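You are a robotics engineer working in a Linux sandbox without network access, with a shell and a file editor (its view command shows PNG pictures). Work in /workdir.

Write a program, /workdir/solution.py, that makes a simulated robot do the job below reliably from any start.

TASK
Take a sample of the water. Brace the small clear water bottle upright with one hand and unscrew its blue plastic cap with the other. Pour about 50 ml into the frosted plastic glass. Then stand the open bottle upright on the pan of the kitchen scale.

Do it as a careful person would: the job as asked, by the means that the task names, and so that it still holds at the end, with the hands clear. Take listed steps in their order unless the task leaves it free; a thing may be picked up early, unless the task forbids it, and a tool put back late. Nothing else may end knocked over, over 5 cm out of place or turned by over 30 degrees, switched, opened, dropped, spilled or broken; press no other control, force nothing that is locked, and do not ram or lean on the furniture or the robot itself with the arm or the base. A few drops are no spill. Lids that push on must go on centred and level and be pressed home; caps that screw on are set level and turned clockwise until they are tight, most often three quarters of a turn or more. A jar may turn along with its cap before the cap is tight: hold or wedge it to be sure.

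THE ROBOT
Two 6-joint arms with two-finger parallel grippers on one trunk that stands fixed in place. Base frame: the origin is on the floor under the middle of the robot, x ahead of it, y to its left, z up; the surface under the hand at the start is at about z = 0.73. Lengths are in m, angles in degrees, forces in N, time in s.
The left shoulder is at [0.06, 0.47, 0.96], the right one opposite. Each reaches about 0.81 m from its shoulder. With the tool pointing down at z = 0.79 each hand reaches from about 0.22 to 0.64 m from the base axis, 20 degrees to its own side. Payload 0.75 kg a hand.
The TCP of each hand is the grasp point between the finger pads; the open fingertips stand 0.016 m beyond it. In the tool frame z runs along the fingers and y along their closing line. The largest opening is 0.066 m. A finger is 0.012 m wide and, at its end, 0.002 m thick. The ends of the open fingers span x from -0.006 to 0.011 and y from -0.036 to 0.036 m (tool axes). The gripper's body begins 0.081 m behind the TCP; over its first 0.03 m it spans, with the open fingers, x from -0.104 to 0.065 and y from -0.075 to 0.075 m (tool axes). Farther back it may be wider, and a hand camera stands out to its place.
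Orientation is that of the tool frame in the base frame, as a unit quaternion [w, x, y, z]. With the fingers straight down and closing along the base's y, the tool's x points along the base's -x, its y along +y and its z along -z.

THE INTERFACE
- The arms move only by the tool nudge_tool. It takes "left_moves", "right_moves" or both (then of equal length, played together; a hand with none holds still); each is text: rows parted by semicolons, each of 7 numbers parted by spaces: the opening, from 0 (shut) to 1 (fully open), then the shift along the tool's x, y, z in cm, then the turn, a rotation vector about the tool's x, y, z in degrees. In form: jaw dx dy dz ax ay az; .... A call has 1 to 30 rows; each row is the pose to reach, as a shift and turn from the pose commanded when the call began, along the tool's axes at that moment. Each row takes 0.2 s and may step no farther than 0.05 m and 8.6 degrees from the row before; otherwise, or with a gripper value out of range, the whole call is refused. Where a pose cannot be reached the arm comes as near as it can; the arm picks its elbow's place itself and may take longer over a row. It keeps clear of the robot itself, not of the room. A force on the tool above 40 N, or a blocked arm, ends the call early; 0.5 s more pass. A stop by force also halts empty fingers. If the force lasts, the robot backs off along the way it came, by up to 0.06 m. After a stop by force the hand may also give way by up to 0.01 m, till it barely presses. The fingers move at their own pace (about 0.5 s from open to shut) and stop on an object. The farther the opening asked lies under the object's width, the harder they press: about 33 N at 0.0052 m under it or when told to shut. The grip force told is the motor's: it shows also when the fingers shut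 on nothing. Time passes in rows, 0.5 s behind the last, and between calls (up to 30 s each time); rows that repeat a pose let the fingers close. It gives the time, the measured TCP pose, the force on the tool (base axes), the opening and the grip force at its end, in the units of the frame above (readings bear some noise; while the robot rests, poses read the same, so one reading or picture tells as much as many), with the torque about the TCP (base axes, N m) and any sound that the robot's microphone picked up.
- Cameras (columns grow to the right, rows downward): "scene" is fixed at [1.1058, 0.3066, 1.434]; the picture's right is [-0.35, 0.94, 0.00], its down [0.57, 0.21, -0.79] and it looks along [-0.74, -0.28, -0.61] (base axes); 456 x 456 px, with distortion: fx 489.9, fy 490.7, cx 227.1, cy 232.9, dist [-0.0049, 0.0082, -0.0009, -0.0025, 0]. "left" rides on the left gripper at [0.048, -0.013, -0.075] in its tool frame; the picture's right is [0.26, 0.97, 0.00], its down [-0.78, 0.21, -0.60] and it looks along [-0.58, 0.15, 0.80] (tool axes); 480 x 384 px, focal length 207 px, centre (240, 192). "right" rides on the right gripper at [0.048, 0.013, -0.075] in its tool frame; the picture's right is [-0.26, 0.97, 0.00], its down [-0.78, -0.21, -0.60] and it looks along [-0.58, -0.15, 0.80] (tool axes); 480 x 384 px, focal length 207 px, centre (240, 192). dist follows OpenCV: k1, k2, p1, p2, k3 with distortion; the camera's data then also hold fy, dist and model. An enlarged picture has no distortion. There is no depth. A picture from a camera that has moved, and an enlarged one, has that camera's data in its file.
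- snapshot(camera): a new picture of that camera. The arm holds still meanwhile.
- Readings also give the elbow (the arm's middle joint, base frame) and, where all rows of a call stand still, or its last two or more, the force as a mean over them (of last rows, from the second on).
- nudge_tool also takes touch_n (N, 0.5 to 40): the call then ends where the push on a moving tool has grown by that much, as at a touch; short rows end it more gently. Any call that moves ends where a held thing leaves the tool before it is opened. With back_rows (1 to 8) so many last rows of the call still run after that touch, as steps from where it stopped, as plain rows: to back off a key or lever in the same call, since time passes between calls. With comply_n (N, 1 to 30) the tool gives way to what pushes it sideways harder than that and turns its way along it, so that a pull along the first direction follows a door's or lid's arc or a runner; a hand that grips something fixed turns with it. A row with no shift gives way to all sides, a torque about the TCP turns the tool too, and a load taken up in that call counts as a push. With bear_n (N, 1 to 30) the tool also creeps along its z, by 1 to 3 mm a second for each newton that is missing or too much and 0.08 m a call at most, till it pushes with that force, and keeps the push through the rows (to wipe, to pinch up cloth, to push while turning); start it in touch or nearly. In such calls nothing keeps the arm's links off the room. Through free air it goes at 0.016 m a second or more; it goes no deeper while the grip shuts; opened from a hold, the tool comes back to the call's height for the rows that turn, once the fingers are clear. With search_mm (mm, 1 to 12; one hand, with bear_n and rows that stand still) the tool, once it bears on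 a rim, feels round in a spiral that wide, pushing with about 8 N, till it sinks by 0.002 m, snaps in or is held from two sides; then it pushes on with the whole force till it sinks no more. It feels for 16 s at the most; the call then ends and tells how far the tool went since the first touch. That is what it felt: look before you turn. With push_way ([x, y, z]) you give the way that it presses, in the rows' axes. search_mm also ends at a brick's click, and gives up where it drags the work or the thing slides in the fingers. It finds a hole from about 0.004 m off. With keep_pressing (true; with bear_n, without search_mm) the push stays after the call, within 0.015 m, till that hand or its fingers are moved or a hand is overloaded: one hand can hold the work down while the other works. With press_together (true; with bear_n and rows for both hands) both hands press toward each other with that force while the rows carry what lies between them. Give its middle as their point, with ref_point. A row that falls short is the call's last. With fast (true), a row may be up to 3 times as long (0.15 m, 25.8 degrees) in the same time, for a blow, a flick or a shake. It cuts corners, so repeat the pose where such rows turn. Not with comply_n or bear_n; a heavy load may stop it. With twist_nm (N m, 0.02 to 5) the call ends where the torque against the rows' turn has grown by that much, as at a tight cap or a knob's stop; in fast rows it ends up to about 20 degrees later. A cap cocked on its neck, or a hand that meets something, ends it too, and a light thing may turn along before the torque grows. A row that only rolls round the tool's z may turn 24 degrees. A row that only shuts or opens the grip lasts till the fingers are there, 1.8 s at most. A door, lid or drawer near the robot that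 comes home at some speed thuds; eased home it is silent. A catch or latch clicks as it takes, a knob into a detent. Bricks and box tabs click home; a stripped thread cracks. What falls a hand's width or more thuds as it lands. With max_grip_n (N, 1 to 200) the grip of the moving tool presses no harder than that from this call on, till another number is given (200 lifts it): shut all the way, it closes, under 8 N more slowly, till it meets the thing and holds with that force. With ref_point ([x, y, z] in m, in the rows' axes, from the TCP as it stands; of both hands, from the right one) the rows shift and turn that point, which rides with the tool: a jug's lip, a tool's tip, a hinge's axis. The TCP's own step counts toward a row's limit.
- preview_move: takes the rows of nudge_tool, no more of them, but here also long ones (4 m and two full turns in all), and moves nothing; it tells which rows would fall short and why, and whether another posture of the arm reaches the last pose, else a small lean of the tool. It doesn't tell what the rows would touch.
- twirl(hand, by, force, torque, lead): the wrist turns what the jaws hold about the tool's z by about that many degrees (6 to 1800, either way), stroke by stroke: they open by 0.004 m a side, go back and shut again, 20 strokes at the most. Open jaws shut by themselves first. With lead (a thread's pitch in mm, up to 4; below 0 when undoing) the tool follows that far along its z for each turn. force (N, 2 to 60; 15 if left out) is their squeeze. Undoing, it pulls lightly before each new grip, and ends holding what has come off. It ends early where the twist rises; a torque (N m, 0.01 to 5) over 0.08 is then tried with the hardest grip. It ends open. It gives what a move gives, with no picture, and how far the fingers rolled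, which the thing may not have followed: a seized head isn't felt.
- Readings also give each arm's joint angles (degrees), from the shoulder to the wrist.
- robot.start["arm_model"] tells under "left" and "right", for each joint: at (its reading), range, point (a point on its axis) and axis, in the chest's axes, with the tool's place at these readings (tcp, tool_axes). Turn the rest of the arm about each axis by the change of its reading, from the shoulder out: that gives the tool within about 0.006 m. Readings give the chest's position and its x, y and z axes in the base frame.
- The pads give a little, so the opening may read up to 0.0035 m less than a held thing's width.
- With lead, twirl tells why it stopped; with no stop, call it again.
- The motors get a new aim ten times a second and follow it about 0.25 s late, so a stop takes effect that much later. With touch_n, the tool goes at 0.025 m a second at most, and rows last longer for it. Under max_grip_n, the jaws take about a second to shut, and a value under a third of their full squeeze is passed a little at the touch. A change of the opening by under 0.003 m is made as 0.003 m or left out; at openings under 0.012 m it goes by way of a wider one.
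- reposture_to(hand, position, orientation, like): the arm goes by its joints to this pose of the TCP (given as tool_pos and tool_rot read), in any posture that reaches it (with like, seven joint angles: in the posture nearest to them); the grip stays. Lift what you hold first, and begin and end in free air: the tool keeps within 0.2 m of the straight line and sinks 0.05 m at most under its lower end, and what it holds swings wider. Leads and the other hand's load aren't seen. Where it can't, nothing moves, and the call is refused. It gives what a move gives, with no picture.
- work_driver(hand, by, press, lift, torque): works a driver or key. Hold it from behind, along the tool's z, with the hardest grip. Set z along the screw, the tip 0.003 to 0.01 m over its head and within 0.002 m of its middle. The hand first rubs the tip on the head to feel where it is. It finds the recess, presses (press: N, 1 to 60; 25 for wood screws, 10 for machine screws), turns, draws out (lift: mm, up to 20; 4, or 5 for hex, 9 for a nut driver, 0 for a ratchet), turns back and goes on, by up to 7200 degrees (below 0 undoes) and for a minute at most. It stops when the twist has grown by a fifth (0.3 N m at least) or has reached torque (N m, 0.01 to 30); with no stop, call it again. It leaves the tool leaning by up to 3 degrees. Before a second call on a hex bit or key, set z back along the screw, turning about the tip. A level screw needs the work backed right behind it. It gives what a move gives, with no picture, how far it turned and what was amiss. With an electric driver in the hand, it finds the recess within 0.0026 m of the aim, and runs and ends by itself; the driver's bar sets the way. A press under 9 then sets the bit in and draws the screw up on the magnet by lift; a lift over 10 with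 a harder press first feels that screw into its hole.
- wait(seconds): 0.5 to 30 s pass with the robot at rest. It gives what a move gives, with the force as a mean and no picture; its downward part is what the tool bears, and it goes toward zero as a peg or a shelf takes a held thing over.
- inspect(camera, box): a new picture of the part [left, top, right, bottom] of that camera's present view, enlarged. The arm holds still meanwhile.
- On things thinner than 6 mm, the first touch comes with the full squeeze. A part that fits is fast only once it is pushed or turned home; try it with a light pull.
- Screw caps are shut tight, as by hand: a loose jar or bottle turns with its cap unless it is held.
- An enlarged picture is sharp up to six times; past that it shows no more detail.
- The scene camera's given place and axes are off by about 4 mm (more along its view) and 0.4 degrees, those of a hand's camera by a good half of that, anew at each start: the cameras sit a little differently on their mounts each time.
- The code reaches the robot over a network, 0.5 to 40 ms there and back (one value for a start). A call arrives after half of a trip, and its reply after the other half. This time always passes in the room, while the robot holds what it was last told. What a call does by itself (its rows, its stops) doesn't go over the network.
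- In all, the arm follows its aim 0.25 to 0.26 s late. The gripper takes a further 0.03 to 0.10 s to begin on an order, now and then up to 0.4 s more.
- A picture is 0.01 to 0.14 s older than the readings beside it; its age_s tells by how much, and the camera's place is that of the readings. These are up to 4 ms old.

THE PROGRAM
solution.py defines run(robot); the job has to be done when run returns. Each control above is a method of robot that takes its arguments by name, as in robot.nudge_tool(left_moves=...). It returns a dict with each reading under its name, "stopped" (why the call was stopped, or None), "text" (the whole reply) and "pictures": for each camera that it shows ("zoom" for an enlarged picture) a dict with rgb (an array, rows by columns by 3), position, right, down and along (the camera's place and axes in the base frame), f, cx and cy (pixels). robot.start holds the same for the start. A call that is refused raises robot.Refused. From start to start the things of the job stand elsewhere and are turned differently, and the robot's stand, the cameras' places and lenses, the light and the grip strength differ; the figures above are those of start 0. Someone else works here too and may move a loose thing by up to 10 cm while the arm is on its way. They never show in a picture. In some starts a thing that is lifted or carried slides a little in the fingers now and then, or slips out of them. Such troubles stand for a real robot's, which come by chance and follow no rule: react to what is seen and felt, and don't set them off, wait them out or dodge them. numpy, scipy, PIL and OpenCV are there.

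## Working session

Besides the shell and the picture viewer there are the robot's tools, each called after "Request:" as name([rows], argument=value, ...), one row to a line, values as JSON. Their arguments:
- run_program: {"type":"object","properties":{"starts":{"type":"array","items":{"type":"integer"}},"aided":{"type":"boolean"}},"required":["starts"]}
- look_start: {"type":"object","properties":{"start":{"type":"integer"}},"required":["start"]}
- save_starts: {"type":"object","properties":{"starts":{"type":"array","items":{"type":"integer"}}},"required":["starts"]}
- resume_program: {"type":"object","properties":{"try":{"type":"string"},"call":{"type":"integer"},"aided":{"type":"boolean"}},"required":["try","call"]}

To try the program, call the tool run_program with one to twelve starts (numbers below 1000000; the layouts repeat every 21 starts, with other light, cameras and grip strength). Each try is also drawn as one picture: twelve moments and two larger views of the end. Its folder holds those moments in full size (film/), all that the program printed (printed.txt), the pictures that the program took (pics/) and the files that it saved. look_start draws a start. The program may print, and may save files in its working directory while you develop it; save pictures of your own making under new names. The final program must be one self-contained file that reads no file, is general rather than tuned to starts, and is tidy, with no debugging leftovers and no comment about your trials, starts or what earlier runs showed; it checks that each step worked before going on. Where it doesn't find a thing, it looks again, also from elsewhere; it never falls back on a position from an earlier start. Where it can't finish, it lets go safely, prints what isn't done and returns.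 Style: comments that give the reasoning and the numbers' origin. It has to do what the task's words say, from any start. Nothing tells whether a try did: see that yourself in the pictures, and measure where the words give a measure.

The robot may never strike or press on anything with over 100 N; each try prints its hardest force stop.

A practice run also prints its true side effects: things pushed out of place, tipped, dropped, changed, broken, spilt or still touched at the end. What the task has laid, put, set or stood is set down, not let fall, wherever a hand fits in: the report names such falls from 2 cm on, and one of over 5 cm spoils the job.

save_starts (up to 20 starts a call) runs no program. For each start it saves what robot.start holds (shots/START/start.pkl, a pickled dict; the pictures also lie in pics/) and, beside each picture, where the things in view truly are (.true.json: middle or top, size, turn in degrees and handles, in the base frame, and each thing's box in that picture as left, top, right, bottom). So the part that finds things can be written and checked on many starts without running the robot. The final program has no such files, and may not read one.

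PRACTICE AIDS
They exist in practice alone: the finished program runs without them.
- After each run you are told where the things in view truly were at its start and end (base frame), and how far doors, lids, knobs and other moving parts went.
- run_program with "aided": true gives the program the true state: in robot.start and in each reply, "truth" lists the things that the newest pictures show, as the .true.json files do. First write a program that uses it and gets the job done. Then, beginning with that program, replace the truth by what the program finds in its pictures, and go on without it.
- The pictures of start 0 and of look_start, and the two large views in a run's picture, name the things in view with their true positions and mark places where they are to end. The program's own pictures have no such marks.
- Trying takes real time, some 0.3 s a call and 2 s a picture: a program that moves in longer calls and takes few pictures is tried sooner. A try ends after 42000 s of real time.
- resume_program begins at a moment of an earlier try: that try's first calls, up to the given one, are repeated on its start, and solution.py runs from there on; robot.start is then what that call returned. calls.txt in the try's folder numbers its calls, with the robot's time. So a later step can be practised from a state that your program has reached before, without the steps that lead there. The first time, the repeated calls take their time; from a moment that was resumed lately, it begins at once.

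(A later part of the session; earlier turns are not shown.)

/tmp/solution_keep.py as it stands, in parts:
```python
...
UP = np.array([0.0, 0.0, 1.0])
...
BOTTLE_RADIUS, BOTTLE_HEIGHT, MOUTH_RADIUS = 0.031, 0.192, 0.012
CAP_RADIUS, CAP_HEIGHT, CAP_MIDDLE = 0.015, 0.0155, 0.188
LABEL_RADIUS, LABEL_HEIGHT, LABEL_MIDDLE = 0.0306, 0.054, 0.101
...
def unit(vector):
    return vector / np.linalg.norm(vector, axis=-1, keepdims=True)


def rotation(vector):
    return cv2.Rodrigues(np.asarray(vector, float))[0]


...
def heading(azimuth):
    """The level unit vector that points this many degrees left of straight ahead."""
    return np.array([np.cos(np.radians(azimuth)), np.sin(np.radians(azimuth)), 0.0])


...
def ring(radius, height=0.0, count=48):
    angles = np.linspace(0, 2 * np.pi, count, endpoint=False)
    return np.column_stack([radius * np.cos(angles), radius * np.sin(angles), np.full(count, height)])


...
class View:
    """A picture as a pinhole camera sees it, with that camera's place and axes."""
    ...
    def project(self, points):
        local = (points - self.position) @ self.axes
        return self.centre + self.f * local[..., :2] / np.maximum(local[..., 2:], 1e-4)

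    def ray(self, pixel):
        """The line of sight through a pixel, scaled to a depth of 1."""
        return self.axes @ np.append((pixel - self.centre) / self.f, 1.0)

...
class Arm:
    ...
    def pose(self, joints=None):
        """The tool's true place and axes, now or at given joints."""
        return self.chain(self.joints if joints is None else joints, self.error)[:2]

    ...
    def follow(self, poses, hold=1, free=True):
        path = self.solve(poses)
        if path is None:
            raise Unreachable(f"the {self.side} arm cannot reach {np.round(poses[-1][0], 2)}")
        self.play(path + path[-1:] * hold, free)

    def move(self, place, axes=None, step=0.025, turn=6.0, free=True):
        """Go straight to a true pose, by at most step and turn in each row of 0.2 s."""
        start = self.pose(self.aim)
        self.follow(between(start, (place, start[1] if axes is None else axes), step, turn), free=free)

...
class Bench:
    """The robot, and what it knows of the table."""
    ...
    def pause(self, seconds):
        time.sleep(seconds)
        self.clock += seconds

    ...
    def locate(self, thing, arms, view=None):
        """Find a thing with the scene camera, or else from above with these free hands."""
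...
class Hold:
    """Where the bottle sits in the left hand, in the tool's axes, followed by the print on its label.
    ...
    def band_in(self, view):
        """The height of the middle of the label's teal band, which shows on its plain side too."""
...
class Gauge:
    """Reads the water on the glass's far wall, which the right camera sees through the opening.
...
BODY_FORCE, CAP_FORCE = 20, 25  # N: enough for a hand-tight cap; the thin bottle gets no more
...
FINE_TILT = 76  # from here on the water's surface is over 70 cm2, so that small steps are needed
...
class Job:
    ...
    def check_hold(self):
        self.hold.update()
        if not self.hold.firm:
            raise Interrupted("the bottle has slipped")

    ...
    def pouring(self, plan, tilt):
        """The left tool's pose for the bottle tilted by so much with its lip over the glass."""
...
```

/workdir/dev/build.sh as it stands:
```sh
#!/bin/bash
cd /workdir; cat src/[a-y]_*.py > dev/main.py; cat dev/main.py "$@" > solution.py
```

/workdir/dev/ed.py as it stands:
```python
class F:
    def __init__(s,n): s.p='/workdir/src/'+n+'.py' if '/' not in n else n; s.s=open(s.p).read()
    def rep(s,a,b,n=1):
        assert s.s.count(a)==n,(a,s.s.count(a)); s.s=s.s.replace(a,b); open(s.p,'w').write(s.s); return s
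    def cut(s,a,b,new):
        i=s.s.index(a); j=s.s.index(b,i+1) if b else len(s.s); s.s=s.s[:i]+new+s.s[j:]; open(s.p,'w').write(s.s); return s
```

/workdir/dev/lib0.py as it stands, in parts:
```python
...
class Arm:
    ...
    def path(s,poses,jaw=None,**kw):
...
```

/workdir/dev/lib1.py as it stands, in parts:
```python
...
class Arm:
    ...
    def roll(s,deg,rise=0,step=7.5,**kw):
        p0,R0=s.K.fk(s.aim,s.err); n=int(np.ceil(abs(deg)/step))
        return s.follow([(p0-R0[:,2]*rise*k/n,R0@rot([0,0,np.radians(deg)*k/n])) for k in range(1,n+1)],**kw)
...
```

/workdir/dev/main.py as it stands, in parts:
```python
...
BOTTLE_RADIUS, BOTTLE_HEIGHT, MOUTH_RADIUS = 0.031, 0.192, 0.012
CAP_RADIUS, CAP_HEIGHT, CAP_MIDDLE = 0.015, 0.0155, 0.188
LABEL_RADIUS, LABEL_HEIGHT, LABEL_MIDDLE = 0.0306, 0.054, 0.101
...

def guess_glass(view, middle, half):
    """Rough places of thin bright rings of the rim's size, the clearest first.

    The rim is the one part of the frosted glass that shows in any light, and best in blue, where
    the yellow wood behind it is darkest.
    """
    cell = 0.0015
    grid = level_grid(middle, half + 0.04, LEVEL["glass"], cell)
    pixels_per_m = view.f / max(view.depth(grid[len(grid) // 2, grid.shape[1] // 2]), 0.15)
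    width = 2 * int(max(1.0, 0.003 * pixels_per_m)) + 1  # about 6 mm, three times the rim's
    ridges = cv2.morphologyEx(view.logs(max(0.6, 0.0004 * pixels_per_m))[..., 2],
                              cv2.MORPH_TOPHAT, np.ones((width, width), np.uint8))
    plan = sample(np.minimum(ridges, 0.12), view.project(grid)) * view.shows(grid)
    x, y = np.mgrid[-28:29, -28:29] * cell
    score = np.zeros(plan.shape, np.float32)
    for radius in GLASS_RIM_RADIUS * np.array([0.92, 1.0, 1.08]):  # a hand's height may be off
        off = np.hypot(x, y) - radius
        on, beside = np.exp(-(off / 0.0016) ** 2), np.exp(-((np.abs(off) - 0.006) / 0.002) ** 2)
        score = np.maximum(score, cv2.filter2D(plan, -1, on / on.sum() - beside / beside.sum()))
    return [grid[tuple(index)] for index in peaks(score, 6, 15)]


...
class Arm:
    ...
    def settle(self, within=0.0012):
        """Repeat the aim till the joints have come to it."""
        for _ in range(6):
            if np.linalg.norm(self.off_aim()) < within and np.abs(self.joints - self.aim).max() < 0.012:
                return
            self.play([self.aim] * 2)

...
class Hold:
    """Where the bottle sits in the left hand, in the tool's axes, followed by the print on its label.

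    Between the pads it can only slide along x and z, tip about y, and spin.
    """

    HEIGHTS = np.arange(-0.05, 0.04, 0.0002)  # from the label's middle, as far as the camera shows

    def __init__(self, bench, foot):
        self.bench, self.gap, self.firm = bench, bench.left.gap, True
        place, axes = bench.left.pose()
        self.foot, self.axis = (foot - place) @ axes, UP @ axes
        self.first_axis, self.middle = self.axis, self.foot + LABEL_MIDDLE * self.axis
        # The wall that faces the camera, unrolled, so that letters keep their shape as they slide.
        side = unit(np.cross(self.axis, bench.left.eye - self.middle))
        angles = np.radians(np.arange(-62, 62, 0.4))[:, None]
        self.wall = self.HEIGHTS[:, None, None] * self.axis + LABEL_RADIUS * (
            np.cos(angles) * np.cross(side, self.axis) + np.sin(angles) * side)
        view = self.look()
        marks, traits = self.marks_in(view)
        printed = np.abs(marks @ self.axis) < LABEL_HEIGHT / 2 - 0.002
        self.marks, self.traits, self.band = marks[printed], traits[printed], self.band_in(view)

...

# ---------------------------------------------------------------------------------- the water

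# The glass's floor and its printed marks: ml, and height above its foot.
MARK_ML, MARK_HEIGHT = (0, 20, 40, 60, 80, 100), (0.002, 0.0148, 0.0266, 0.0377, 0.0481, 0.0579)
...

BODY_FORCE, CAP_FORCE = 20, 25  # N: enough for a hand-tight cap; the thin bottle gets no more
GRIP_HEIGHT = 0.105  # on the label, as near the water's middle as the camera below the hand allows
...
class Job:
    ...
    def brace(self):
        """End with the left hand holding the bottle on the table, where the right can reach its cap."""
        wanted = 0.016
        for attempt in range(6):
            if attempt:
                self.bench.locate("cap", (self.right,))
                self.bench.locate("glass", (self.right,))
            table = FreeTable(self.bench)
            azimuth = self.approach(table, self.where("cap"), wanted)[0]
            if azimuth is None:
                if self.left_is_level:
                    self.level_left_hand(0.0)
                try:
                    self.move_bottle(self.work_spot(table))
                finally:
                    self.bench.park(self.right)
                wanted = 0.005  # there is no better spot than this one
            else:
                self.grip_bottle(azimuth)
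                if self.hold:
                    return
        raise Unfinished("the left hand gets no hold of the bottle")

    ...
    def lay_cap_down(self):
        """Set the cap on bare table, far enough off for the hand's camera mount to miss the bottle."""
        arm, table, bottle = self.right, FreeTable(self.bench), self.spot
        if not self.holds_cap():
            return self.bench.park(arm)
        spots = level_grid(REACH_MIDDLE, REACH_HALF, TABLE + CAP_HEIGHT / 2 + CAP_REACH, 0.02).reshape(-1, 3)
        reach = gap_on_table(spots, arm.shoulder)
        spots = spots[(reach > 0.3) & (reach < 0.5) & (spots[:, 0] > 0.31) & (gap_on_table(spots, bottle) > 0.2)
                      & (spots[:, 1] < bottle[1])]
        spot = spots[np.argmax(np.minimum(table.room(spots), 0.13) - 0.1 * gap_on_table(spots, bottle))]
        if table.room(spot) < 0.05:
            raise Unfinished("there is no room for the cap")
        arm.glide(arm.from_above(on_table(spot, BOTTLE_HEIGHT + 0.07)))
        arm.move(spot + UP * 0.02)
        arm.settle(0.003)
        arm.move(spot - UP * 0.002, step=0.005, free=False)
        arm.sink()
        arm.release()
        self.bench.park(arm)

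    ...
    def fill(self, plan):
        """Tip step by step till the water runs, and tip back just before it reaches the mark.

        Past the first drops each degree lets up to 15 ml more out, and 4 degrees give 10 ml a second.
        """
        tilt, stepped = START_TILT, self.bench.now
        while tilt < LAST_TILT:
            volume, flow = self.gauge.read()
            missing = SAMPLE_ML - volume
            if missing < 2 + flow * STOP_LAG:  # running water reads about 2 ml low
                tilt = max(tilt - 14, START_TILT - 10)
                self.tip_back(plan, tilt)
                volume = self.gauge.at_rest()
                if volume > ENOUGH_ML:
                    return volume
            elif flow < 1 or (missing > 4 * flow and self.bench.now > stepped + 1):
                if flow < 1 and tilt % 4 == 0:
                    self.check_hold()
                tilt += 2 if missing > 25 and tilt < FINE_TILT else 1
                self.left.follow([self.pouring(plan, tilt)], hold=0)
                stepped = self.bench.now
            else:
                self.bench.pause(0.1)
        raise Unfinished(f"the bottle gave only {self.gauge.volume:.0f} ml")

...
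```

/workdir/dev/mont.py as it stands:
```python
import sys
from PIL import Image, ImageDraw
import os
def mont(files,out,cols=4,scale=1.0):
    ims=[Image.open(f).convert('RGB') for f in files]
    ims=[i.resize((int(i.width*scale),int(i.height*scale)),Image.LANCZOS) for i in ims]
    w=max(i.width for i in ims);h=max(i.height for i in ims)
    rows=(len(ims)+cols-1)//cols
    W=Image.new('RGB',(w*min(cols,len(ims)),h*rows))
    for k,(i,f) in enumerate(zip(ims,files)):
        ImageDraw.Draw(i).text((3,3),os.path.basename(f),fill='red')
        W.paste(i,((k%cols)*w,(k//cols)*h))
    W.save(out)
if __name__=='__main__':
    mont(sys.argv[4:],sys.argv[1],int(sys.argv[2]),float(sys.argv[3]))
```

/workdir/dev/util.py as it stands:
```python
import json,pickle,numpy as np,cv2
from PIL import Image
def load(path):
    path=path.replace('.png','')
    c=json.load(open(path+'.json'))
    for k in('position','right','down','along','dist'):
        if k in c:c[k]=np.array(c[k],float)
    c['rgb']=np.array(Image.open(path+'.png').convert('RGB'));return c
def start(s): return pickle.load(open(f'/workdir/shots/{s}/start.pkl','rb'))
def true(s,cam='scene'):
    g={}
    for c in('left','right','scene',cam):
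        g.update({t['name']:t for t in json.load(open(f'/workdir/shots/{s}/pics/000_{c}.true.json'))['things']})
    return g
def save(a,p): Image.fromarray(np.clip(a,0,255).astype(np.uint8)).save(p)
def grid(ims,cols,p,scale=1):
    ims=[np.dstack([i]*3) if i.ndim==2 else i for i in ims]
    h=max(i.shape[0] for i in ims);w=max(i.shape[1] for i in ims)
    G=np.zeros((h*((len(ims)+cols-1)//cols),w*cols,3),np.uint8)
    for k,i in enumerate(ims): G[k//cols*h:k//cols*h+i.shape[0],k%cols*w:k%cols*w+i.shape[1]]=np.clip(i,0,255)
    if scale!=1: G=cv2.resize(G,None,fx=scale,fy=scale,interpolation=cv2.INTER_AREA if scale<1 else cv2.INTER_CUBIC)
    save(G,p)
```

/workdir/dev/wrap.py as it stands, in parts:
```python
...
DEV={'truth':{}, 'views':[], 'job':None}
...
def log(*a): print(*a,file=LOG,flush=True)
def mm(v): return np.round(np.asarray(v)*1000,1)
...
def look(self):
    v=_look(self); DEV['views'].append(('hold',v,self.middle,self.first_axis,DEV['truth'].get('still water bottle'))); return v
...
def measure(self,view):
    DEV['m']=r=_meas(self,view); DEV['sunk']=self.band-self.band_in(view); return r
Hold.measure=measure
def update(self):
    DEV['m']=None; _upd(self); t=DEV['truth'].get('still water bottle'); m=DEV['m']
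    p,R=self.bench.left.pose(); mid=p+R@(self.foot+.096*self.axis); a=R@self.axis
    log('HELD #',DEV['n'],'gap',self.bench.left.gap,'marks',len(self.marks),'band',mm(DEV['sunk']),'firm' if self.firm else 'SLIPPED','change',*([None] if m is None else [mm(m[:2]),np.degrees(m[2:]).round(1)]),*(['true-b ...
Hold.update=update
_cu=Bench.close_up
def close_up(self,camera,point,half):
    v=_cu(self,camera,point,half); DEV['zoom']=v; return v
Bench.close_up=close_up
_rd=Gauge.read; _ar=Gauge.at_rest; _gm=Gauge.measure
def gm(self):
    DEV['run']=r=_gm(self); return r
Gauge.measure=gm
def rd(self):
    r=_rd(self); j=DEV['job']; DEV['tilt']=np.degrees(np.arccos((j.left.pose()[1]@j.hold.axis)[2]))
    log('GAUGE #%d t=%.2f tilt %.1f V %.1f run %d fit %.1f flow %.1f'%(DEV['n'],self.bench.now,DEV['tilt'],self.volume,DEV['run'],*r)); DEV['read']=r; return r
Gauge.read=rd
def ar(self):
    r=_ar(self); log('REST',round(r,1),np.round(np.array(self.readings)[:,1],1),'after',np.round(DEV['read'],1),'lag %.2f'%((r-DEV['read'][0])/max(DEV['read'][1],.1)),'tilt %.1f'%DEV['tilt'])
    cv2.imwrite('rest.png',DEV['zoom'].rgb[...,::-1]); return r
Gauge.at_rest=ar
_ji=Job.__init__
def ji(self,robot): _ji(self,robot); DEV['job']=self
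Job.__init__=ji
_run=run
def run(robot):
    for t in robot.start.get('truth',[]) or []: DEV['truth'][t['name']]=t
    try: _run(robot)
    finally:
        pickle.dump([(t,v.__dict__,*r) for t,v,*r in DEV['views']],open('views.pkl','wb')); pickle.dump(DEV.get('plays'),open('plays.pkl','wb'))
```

View /tmp/m.png

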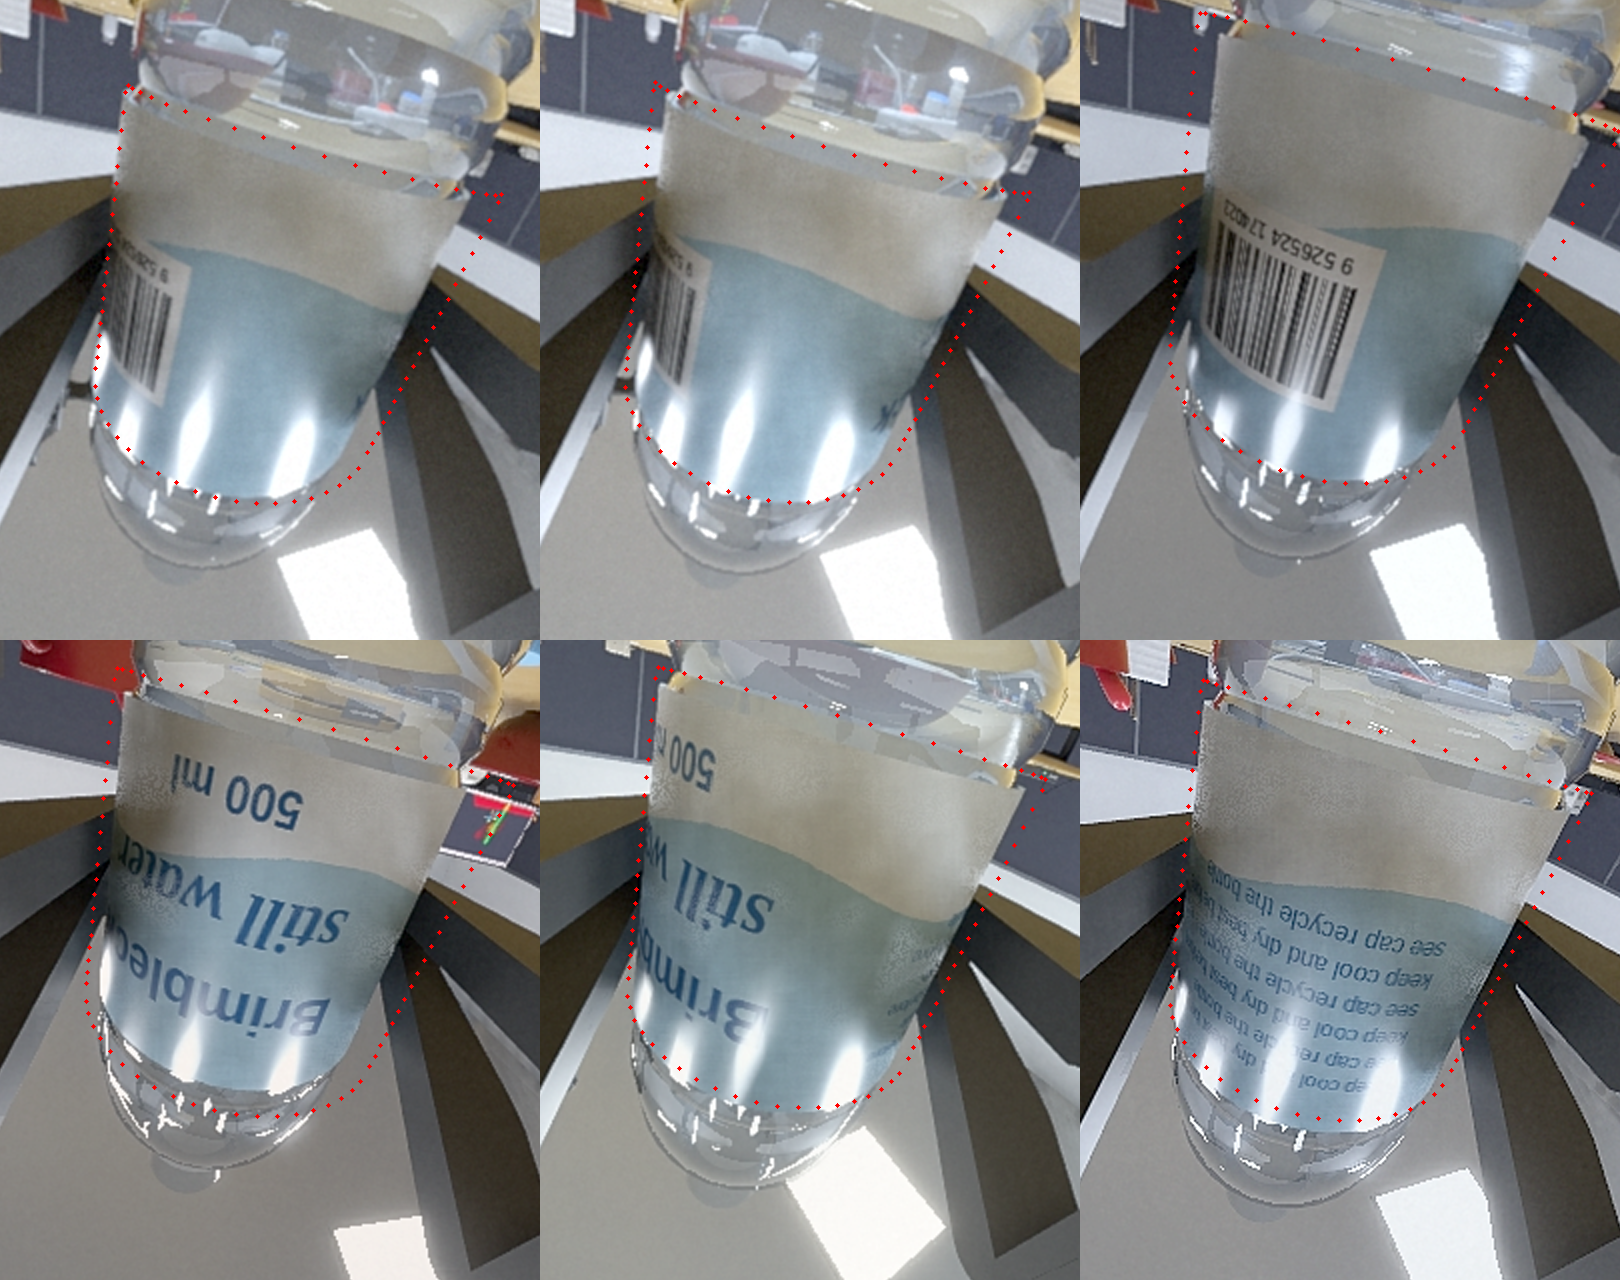

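```bash
cd /workdir; cat > solution.py <<'E'
import numpy as np
def run(robot):
    robot.inspect(camera='right',box=[240,140,320,204])
    robot.inspect(camera='scene',box=[260,300,340,380])
    robot.inspect(camera='scene',box=[230,296,390,456])
    robot.inspect(camera='left',box=[130,290,260,384])
E
```

```text
(no output)
```

Request:
resume_program(try="023_start2", call=222, aided=true)

```text
start 2: the program ran to its end; ended at 235 s after 4 calls; force stops 0; side effects: bottle blue tipped; bottle blue is still touched; picture: runs/026_start2/film.png
truly, at the start (base frame, m): still water bottle middle [0.403, 0.024, 0.826], turned 120.0 degrees; frosted plastic glass middle [0.393, 0.204, 0.763], turned 175.0 degrees; kitchen scale pan top [0.61, 0.118, 0.748], turned 0.0 degrees; bottle cap middle [0.403, 0.024, 0.918], turned 120.0 degrees; wooden cube middle [0.555, 0.345, 0.75], turned -78.0 degrees
truly, at the end (base frame, m): still water bottle middle [0.457, 0.297, 0.838], turned 140.0 degrees; frosted plastic glass middle [0.393, 0.204, 0.763], turned 175.0 degrees; kitchen scale pan top [0.61, 0.118, 0.748], turned 0.0 degrees; wooden cube middle [0.555, 0.345, 0.75], turned -78.0 degrees; wooden cube middle [0.585, 0.405, 0.75], turned -63.0 degrees; wooden cube middle [0.485, 0.46, 0.75], turned -49.0 degrees; wooden cube middle [0.68, 0.262, 0.75], turned -82.0 degrees; kitchen scale middle [0.61, 0.1, 0.739], turned 0.0 degrees; wooden cube middle [0.69, 0.452, 0.75], turned -112.0 degrees; sponge middle [0.55, 0.58, 0.746]; kitchen scale tare button middle [0.665, 0.014, 0.749], slid to -0.0 (shut 0.0, open 0.002); sorting tray middle [0.83, 0.36, 0.745], turned -87.0 degrees; funnel middle [0.85, 0.15, 0.792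], turned -70.0 degrees; bottle cap middle [0.33, -0.271, 0.738], turned -88.0 degrees; large marking tape roll middle [0.8, 0.525, 0.739], turned -90.0 degrees
truly, parts that move: kitchen scale tare button slides from 0 (shut) to 2 (open) mm: -0 at the start, -0 to -0 on the way, -0 at the end
```

```bash
cd /workdir; cp /tmp/solution_keep.py solution.py; P=runs/026_start2/pics; python3 dev/mont.py /tmp/m.png 2 1.5 $(ls $P/*.png | tail -4)
```

```text
(no output)
```

View /tmp/m.png

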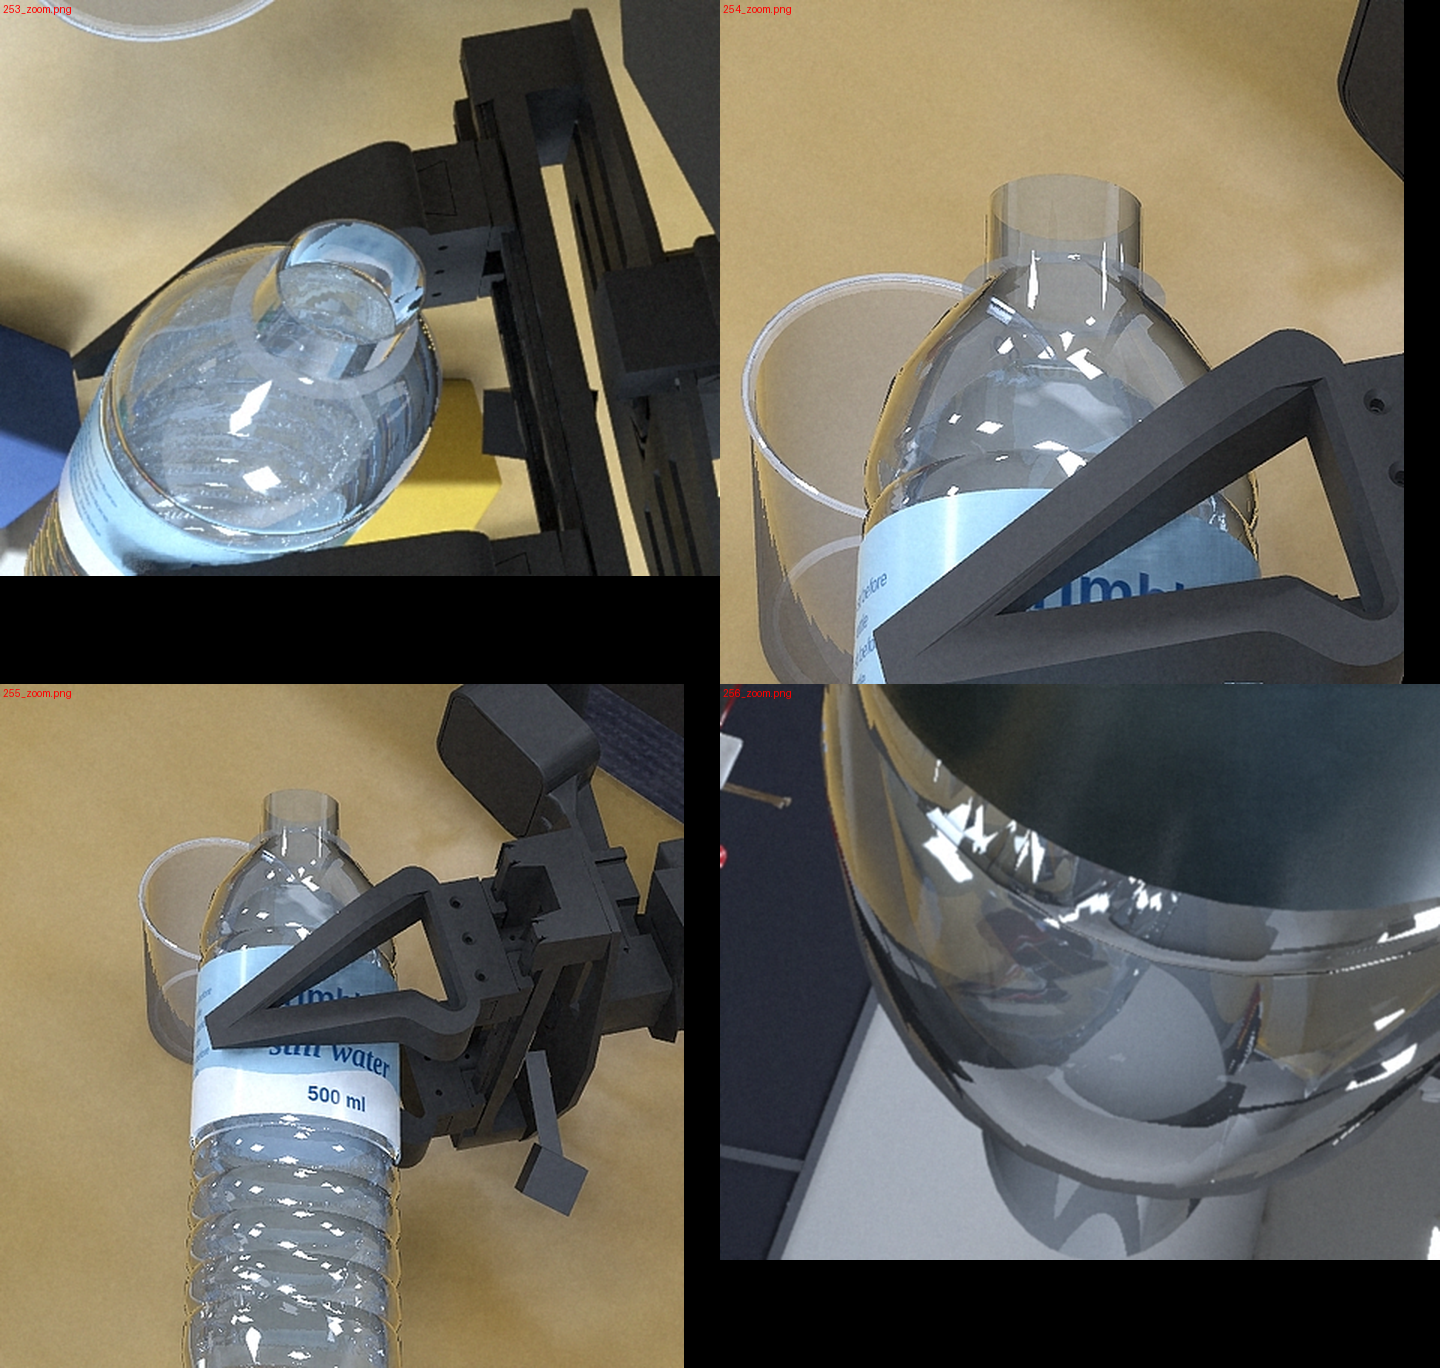

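```bash
cd /workdir; cat > /tmp/e.py <<'E'
import sys; sys.path.insert(0,'dev')
from ed import F
F('a_head').rep('''CAP_RADIUS, CAP_HEIGHT,''','''FLANGE_RADIUS, FLANGE_HEIGHT = 0.0159, 0.177  # the ring on the neck, under the cap
CAP_RADIUS, CAP_HEIGHT,''')
F('b_see').rep('''def guess_glass(''','''def match_mouth(view, guess, axis):
    """The middle of the open bottle's mouth, within 25 mm of a guess, and a score up to 1.

    Clear plastic has no colour of its own, so only the direction of edges counts: along the mouth
    and the flange below it. Squaring the gradient as a complex number drops its sign, and edges
    that run any other way cancel out.
    """
    logs = view.logs(1.2)
    grain = np.sum((cv2.Sobel(logs, -1, 1, 0) + 1j * cv2.Sobel(logs, -1, 0, 1)) ** 2, axis=2)
    grain /= np.abs(grain) + 0.03  # faint edges count fully, the camera's noise does not
    rings = np.stack([ring(MOUTH_RADIUS, 0.0, 64), ring(FLANGE_RADIUS, FLANGE_HEIGHT - BOTTLE_HEIGHT, 64)])
    rings = Rotation.align_vectors([axis], [UP])[0].apply(rings.reshape(-1, 3)).reshape(rings.shape)
    pixel, depth = view.project(guess), view.depth(guess)
    reach = int(0.025 * view.f / depth)
    grain, best = np.pad(grain, 3 * reach), (guess, 0.0)
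    for size in (0.95, 1.0, 1.05):
        outline = pixel + size * (view.project(guess + rings) - pixel)
        normals = unit(np.roll(outline, 1, axis=1) - np.roll(outline, -1, axis=1)) @ [1j, -1]
        score = sum((grain[y:y + 2 * reach + 1, x:x + 2 * reach + 1] / normal ** 2).real for (x, y), normal in
                    zip(np.int32(outline.reshape(-1, 2)) + 2 * reach, normals.ravel())) / normals.size
        if score.max() > best[1]:
            shift = np.array(np.unravel_index(np.argmax(score), score.shape))[::-1] - reach
            best = (view.position + depth * view.ray(pixel + shift), score.max())
    return best


def guess_glass(''')
F('f_water').cut('''    def update(self):''','''

# ---------------------------------------------------------------------------------- the water''','''    def update(self):
        """Look at the seat. Small slides leave it firm; from 15 mm on the pads come near the shoulder."""
        gap, view = self.bench.left.gap, self.look()
        sunk, change = self.band - self.band_in(view), self.measure(view)
        if gap < self.gap - 0.004:
            # The pads have come onto the shoulder, which begins 30 mm above them, or onto the neck.
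            self.change = np.array([np.interp(gap, (2 * MOUTH_RADIUS, self.gap), (0.06, 0.025)), 0.0, 0.0])
        elif change is not None and abs(change[:3] @ self.SINKING - sunk) < 0.005:
            self.change = change[:3]
        else:  # the band does not bear the marks out, and by itself tells only of a slide
            self.change[0] += sunk - self.change @ self.SINKING
        self.firm = np.hypot(*self.change[:2]) < 0.015 and abs(self.change[2]) < np.radians(10)
        self.axis = rotation([0, self.change[2], 0]) @ self.first_axis
        self.foot = self.middle + [self.change[0], 0, self.change[1]] - LABEL_MIDDLE * self.axis

    def sight_mouth(self):
        """Put the mouth where the right camera sees it; tells whether it does.

        The label, which the grip squashes, tells little of a tip, and 6 degrees move the mouth by 1 cm.
        """
        place, axes = self.bench.left.pose()
        mouth = place + axes @ (self.foot + BOTTLE_HEIGHT * self.axis)
        view = self.bench.close_up("right", mouth, 0.055)
        seen, score = (mouth, 0.0) if view is None else match_mouth(view, mouth, axes @ self.axis)
        if score > 0.25:
            # The likeliest shift onto that line of sight: the label may be 8 mm off along x and z, the hand 2 mm.
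            spread, across = np.array([0.008, 0.002, 0.008]), np.cross(np.eye(3), unit(seen - view.position) @ axes)
            self.foot = self.foot + spread * np.linalg.lstsq(across * spread, across @ ((seen - mouth) @ axes), 1e-6)[0]
        return score > 0.25
''').rep('''as far as the camera shows
''','''as far as the camera shows
    SINKING = np.array([0.85, 1.05, -0.023])  # how the band seems to sink with the slides, and with a radian of tip
''').rep('''self.bench, self.gap, self.firm = bench, bench.left.gap, True''','''self.bench, self.gap, self.change, self.firm = bench, bench.left.gap, np.zeros(3), True''')
g=F('g_job')
g.rep('''BODY_FORCE, CAP_FORCE = 20, 25  # N: enough for a hand-tight cap; the thin bottle gets no more''','''BODY_FORCE, CAP_FORCE = 28, 25  # N: enough for a hand-tight cap, and the bottle's thin wall still springs back''')
g.rep('''            if attempt:
                self.bench.locate("cap", (self.right,))
                self.bench.locate("glass", (self.right,))
''','''            self.bench.locate("cap", (self.right,))
            self.bench.locate("glass", (self.right,))
''').rep('for attempt in range(6):','for _ in range(6):')
g.rep('arm.move(spot - UP * 0.002, step=0.005, free=False)','arm.move(spot + UP * 0.002, step=0.005, free=False)')
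g.cut('''            elif flow < 1 or (missing''','''            else:
                self.bench.pause(0.1)''','''            elif flow < 1 or (missing > 4 * flow and self.bench.now > stepped + 1):
                tilt += 2 if missing > 25 and tilt < FINE_TILT else 1
                self.left.follow([self.pouring(plan, tilt)], hold=0)
                stepped = self.bench.now
                if flow < 1:
                    self.check_hold()
                    self.hold.sight_mouth()
''')
w=F('/workdir/dev/wrap.py')
w.rep('''_cu=Bench.close_up''','''_mm=match_mouth
def match_mouth(view,guess,axis):
    t0=time.process_time(); r=_mm(view,guess,axis); DEV['mouth']=(r[1],time.process_time()-t0); DEV['views'].append(('mouth',view,guess,axis,r)); return r
_sm=Hold.sight_mouth
def sm(self):
    f=self.foot; r=_sm(self); a=self.bench.left; m=self.foot+BOTTLE_HEIGHT*self.axis; (p,R),(p2,R2)=a.pose(),a.pose(a.aim)
    log('MOUTH #',DEV['n'],r,'score %.2f cpu %.2f'%DEV['mouth'],'shift',mm(self.foot-f),'mouth in tool',mm(m),'lag',mm(p+R@m-p2-R2@m)); return r
Hold.sight_mouth=sm
_gl=Gauge.look
def gl(self):
    r=_gl(self); j=DEV['job']; p,R=j.left.pose(); DEV['views'].append(('gauge',DEV['zoom'],self.rim,p+R@(j.hold.foot+BOTTLE_HEIGHT*j.hold.axis),R@j.hold.axis,r[1])); return r
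Gauge.look=gl
_cu=Bench.close_up''')
E
python3 /tmp/e.py; dev/build.sh dev/wrap.py; python3 - <<'E'
import sys; sys.path.insert(0,'dev')
from util import *; from main import *
v=View(load('runs/026_start2/pics/253_zoom.png'))
c=np.array([.457,.297,.838]); a=heading(-128.7)*np.sin(np.radians(75))+UP*np.cos(np.radians(75))
g=v.position+v.ray(np.array([220,190.]))*v.depth(c+.096*a)
t=time.time(); p,s=match_mouth(v,g,a); print(v.project(p),s,time.time()-t,v.f/v.depth(g))
E
```

```text
[233.93989983 187.12137075] 0.49744116568949504 0.10188698768615723 4112.602260549619
```

Request:
run_program(starts=[2,4,5,6], aided=true)

```text
start 2: the program ran to its end; ended at 924 s after 3849 calls; force stops 0; side effects: spilled 41 ml or g; something was spilt; picture: runs/027_start2/film.png
truly, at the start (base frame, m): still water bottle middle [0.403, 0.024, 0.826], turned 120.0 degrees; frosted plastic glass middle [0.393, 0.204, 0.763], turned 175.0 degrees; kitchen scale pan top [0.61, 0.118, 0.748], turned 0.0 degrees; bottle cap middle [0.403, 0.024, 0.918], turned 120.0 degrees; wooden cube middle [0.555, 0.345, 0.75], turned -78.0 degrees
truly, at the end (base frame, m): still water bottle middle [0.615, 0.111, 0.844], turned 147.0 degrees; frosted plastic glass middle [0.393, 0.202, 0.763], turned 175.0 degrees; kitchen scale pan top [0.61, 0.118, 0.748], turned 0.0 degrees; plastic spoon middle [0.267, -0.446, 0.785], turned -149.0 degrees; large plastic mug middle [0.251, -0.44, 0.773], turned 120.0 degrees; kitchen scale middle [0.61, 0.1, 0.739], turned 0.0 degrees; steel nail middle [0.307, -0.664, 0.835], turned -97.0 degrees; steel nail middle [0.303, -0.708, 0.835], turned -97.0 degrees; bottle cap middle [0.47, -0.275, 0.738], turned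 -107.0 degrees; kitchen scale tare button middle [0.665, 0.014, 0.749], slid to -0.0 (shut 0.0, open 0.002); measuring tape hook middle [0.46, -0.669, 0.747], slid to -0.0 (shut 0.0, open 0.045); funnel middle [0.85, 0.15, 0.792], turned -70.0 degrees; tape measure middle [0.501, -0.679, 0.747], turned -143.0 degrees; polystyrene foam block middle [0.299, -0.752, 0.776], turned -97.0 degrees; steel nail middle [0.29, -0.8, 0.835], turned -97.0 degrees
truly, parts that move: measuring tape hook slides from 0 (shut) to 45 (open) mm: -0 at the start, -0 to -0 on the way, -0 at the end; kitchen scale tare button slides from 0 (shut) to 2 (open) mm: -0 at the start, -0 to -0 on the way, -0 at the end
poured 46 ml
done

start 4: the program ran to its end; ended at 402 s after 439 calls; force stops 16, the hardest at 40 N; side effects: none; picture: runs/027_start4/film.png
truly, at the start (base frame, m): still water bottle middle [0.422, -0.141, 0.826], turned -63.0 degrees; frosted plastic glass middle [0.452, 0.172, 0.763], turned 83.0 degrees; kitchen scale pan top [0.61, 0.068, 0.748], turned 0.0 degrees; bottle cap middle [0.422, -0.141, 0.918], turned -63.0 degrees; wooden cube middle [0.555, 0.295, 0.75], turned -78.0 degrees; kitchen scale middle [0.61, 0.05, 0.739], turned 0.0 degrees; plastic spoon middle [0.267, -0.496, 0.785], turned -149.0 degrees; large plastic mug middle [0.251, -0.49, 0.773], turned 120.0 degrees; wooden cube middle [0.585, 0.355, 0.75], turned -63.0 degrees
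truly, at the end (base frame, m): still water bottle middle [0.613, 0.066, 0.844], turned -11.0 degrees; frosted plastic glass middle [0.452, 0.172, 0.763], turned 83.0 degrees; kitchen scale pan top [0.61, 0.068, 0.748], turned 0.0 degrees; plastic spoon middle [0.267, -0.496, 0.785], turned -149.0 degrees; kitchen scale middle [0.61, 0.05, 0.739], turned 0.0 degrees; large plastic mug middle [0.251, -0.49, 0.773], turned 120.0 degrees; kitchen scale tare button middle [0.665, -0.036, 0.749], slid to -0.0 (shut 0.0, open 0.002); wooden cube middle [0.68, 0.212, 0.75], turned -82.0 degrees; steel nail middle [0.307, -0.714, 0.835], turned -97.0 degrees; bottle cap middle [0.536, -0.311, 0.738], turned 72.0 degrees; funnel middle [0.85, 0.1, 0.792], turned -70.0 degrees
truly, parts that move: kitchen scale tare button slides from 0 (shut) to 2 (open) mm: -0 at the start, -0 to -0 on the way, -0 at the end; measuring tape hook slides from 0 (shut) to 45 (open) mm: -0 at the start, -0 to -0 on the way, -0 at the end
taking the bottle anew: the bottle has slipped
taking the bottle anew: the left arm stopped: stopped in row 4 (left hand): the force on the tool passed its limit at 40 N (the readings are from after the stop); the commanded pose is now the measured one
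taking the bottle anew: the left arm stopped: stopped in row 4 (left hand): the force on the tool passed its limit at 40 N (the readings are from after the stop); the commanded pose is now the measured one
taking the bottle anew: the left arm stopped: stopped in row 4 (left hand): the force on the tool passed its limit at 40 N (the readings are from after the stop); the commanded pose is now the measured one
taking the bottle anew: the left arm stopped: stopped in row 5 (left hand): the force on the tool passed its limit at 40 N (the readings are from after the stop); the commanded pose is now the measured one
poured 53 ml
done

start 5: the program ran to its end; ended at 232 s after 290 calls; force stops 0; side effects: none; picture: runs/027_start5/film.png
truly, at the start (base frame, m): still water bottle middle [0.523, -0.162, 0.826], turned -37.0 degrees; frosted plastic glass middle [0.394, 0.16, 0.763], turned 140.0 degrees; kitchen scale pan top [0.66, 0.118, 0.748], turned 0.0 degrees; bottle cap middle [0.523, -0.162, 0.918], turned -37.0 degrees; plastic spoon middle [0.317, -0.446, 0.785], turned -149.0 degrees; large plastic mug middle [0.301, -0.44, 0.773], turned 120.0 degrees; kitchen scale middle [0.66, 0.1, 0.739], turned 0.0 degrees; wooden cube middle [0.605, 0.345, 0.75], turned -78.0 degrees
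truly, at the end (base frame, m): still water bottle middle [0.659, 0.117, 0.844], turned 21.0 degrees; frosted plastic glass middle [0.394, 0.16, 0.763], turned 140.0 degrees; kitchen scale pan top [0.66, 0.118, 0.748], turned 0.0 degrees; plastic spoon middle [0.317, -0.446, 0.785], turned -149.0 degrees; large plastic mug middle [0.301, -0.44, 0.773], turned 120.0 degrees; kitchen scale middle [0.66, 0.1, 0.739], turned 0.0 degrees; steel nail middle [0.357, -0.664, 0.835], turned -97.0 degrees; wooden cube middle [0.605, 0.345, 0.75], turned -78.0 degrees; wooden cube middle [0.73, 0.262, 0.75], turned -82.0 degrees; steel nail middle [0.353, -0.708, 0.835], turned -97.0 degrees; bottle cap middle [0.476, -0.294, 0.738], turned 113.0 degrees; wooden cube middle [0.635, 0.405, 0.75], turned -63.0 degrees; kitchen scale tare button middle [0.715, 0.014, 0.749], slid to -0.0 (shut 0.0, open 0.002); wooden cube middle [0.535, 0.46, 0.75], turned -49.0 degrees; polystyrene foam block middle [0.349, -0.752, 0.776], turned -97.0 degrees; funnel middle [0.9, 0.15, 0.792], turned -70.0 degrees
truly, parts that move: tape lock slider slides from 0 (shut) to 7 (open) mm: 0 at the start, 0 to 0 on the way, 0 at the end; measuring tape hook slides from 0 (shut) to 45 (open) mm: -0 at the start, -0 to -0 on the way, -0 at the end; kitchen scale tare button slides from 0 (shut) to 2 (open) mm: -0 at the start, -0 to -0 on the way, -0 at the end
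poured 52 ml
done

start 6: the program ran to its end; ended at 258 s after 307 calls; force stops 0; side effects: none; picture: runs/027_start6/film.png
truly, at the start (base frame, m): still water bottle middle [0.515, -0.133, 0.826], turned 177.0 degrees; frosted plastic glass middle [0.387, 0.165, 0.763], turned -132.0 degrees; kitchen scale pan top [0.61, 0.118, 0.748], turned 0.0 degrees; steel nail middle [0.307, -0.664, 0.835], turned -97.0 degrees; steel nail middle [0.29, -0.8, 0.835], turned -97.0 degrees; steel nail middle [0.285, -0.847, 0.835], turned -97.0 degrees; polystyrene foam block middle [0.299, -0.752, 0.776], turned -97.0 degrees; bottle cap middle [0.515, -0.133, 0.918], turned 177.0 degrees; tape lock slider middle [0.469, -0.698, 0.747], slid to 0.0 (shut 0.0, open 0.007); tape measure middle [0.501, -0.679, 0.747], turned -143.0 degrees; plastic spoon middle [0.267, -0.446, 0.785], turned -149.0 degrees; wrist strap middle [0.542, -0.75, 0.736]; yellow tape marker middle [0.508, -0.873, 0.73], turned -101.0 degrees; large plastic mug middle [0.251, -0.44, 0.773], turned 120.0 degrees
truly, at the end (base frame, m): still water bottle middle [0.607, 0.117, 0.844], turned -129.0 degrees; frosted plastic glass middle [0.387, 0.165, 0.763], turned -132.0 degrees; kitchen scale pan top [0.61, 0.118, 0.748], turned 0.0 degrees; plastic spoon middle [0.267, -0.446, 0.785], turned -149.0 degrees; large plastic mug middle [0.251, -0.44, 0.773], turned 120.0 degrees; kitchen scale middle [0.61, 0.1, 0.739], turned 0.0 degrees; wooden cube middle [0.555, 0.345, 0.75], turned -78.0 degrees; steel nail middle [0.307, -0.664, 0.835], turned -97.0 degrees; wooden cube middle [0.68, 0.262, 0.75], turned -82.0 degrees; wooden cube middle [0.585, 0.405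, 0.75], turned -63.0 degrees; steel nail middle [0.303, -0.708, 0.835], turned -97.0 degrees; kitchen scale tare button middle [0.665, 0.014, 0.749], slid to -0.0 (shut 0.0, open 0.002); bottle cap middle [0.505, -0.272, 0.738], turned -34.0 degrees; wooden cube middle [0.485, 0.46, 0.75], turned -49.0 degrees; wooden cube middle [0.69, 0.452, 0.75], turned -112.0 degrees; tape measure middle [0.501, -0.679, 0.747], turned -143.0 degrees
truly, parts that move: tape lock slider slides from 0 (shut) to 7 (open) mm: 0 at the start, 0 to 0 on the way, 0 at the end; kitchen scale tare button slides from 0 (shut) to 2 (open) mm: -0 at the start, -0 to -0 on the way, -0 at the end; measuring tape hook slides from 0 (shut) to 45 (open) mm: -0 at the start, -0 to -0 on the way, -0 at the end
taking the bottle anew: the bottle has slipped
poured 50 ml
done
```

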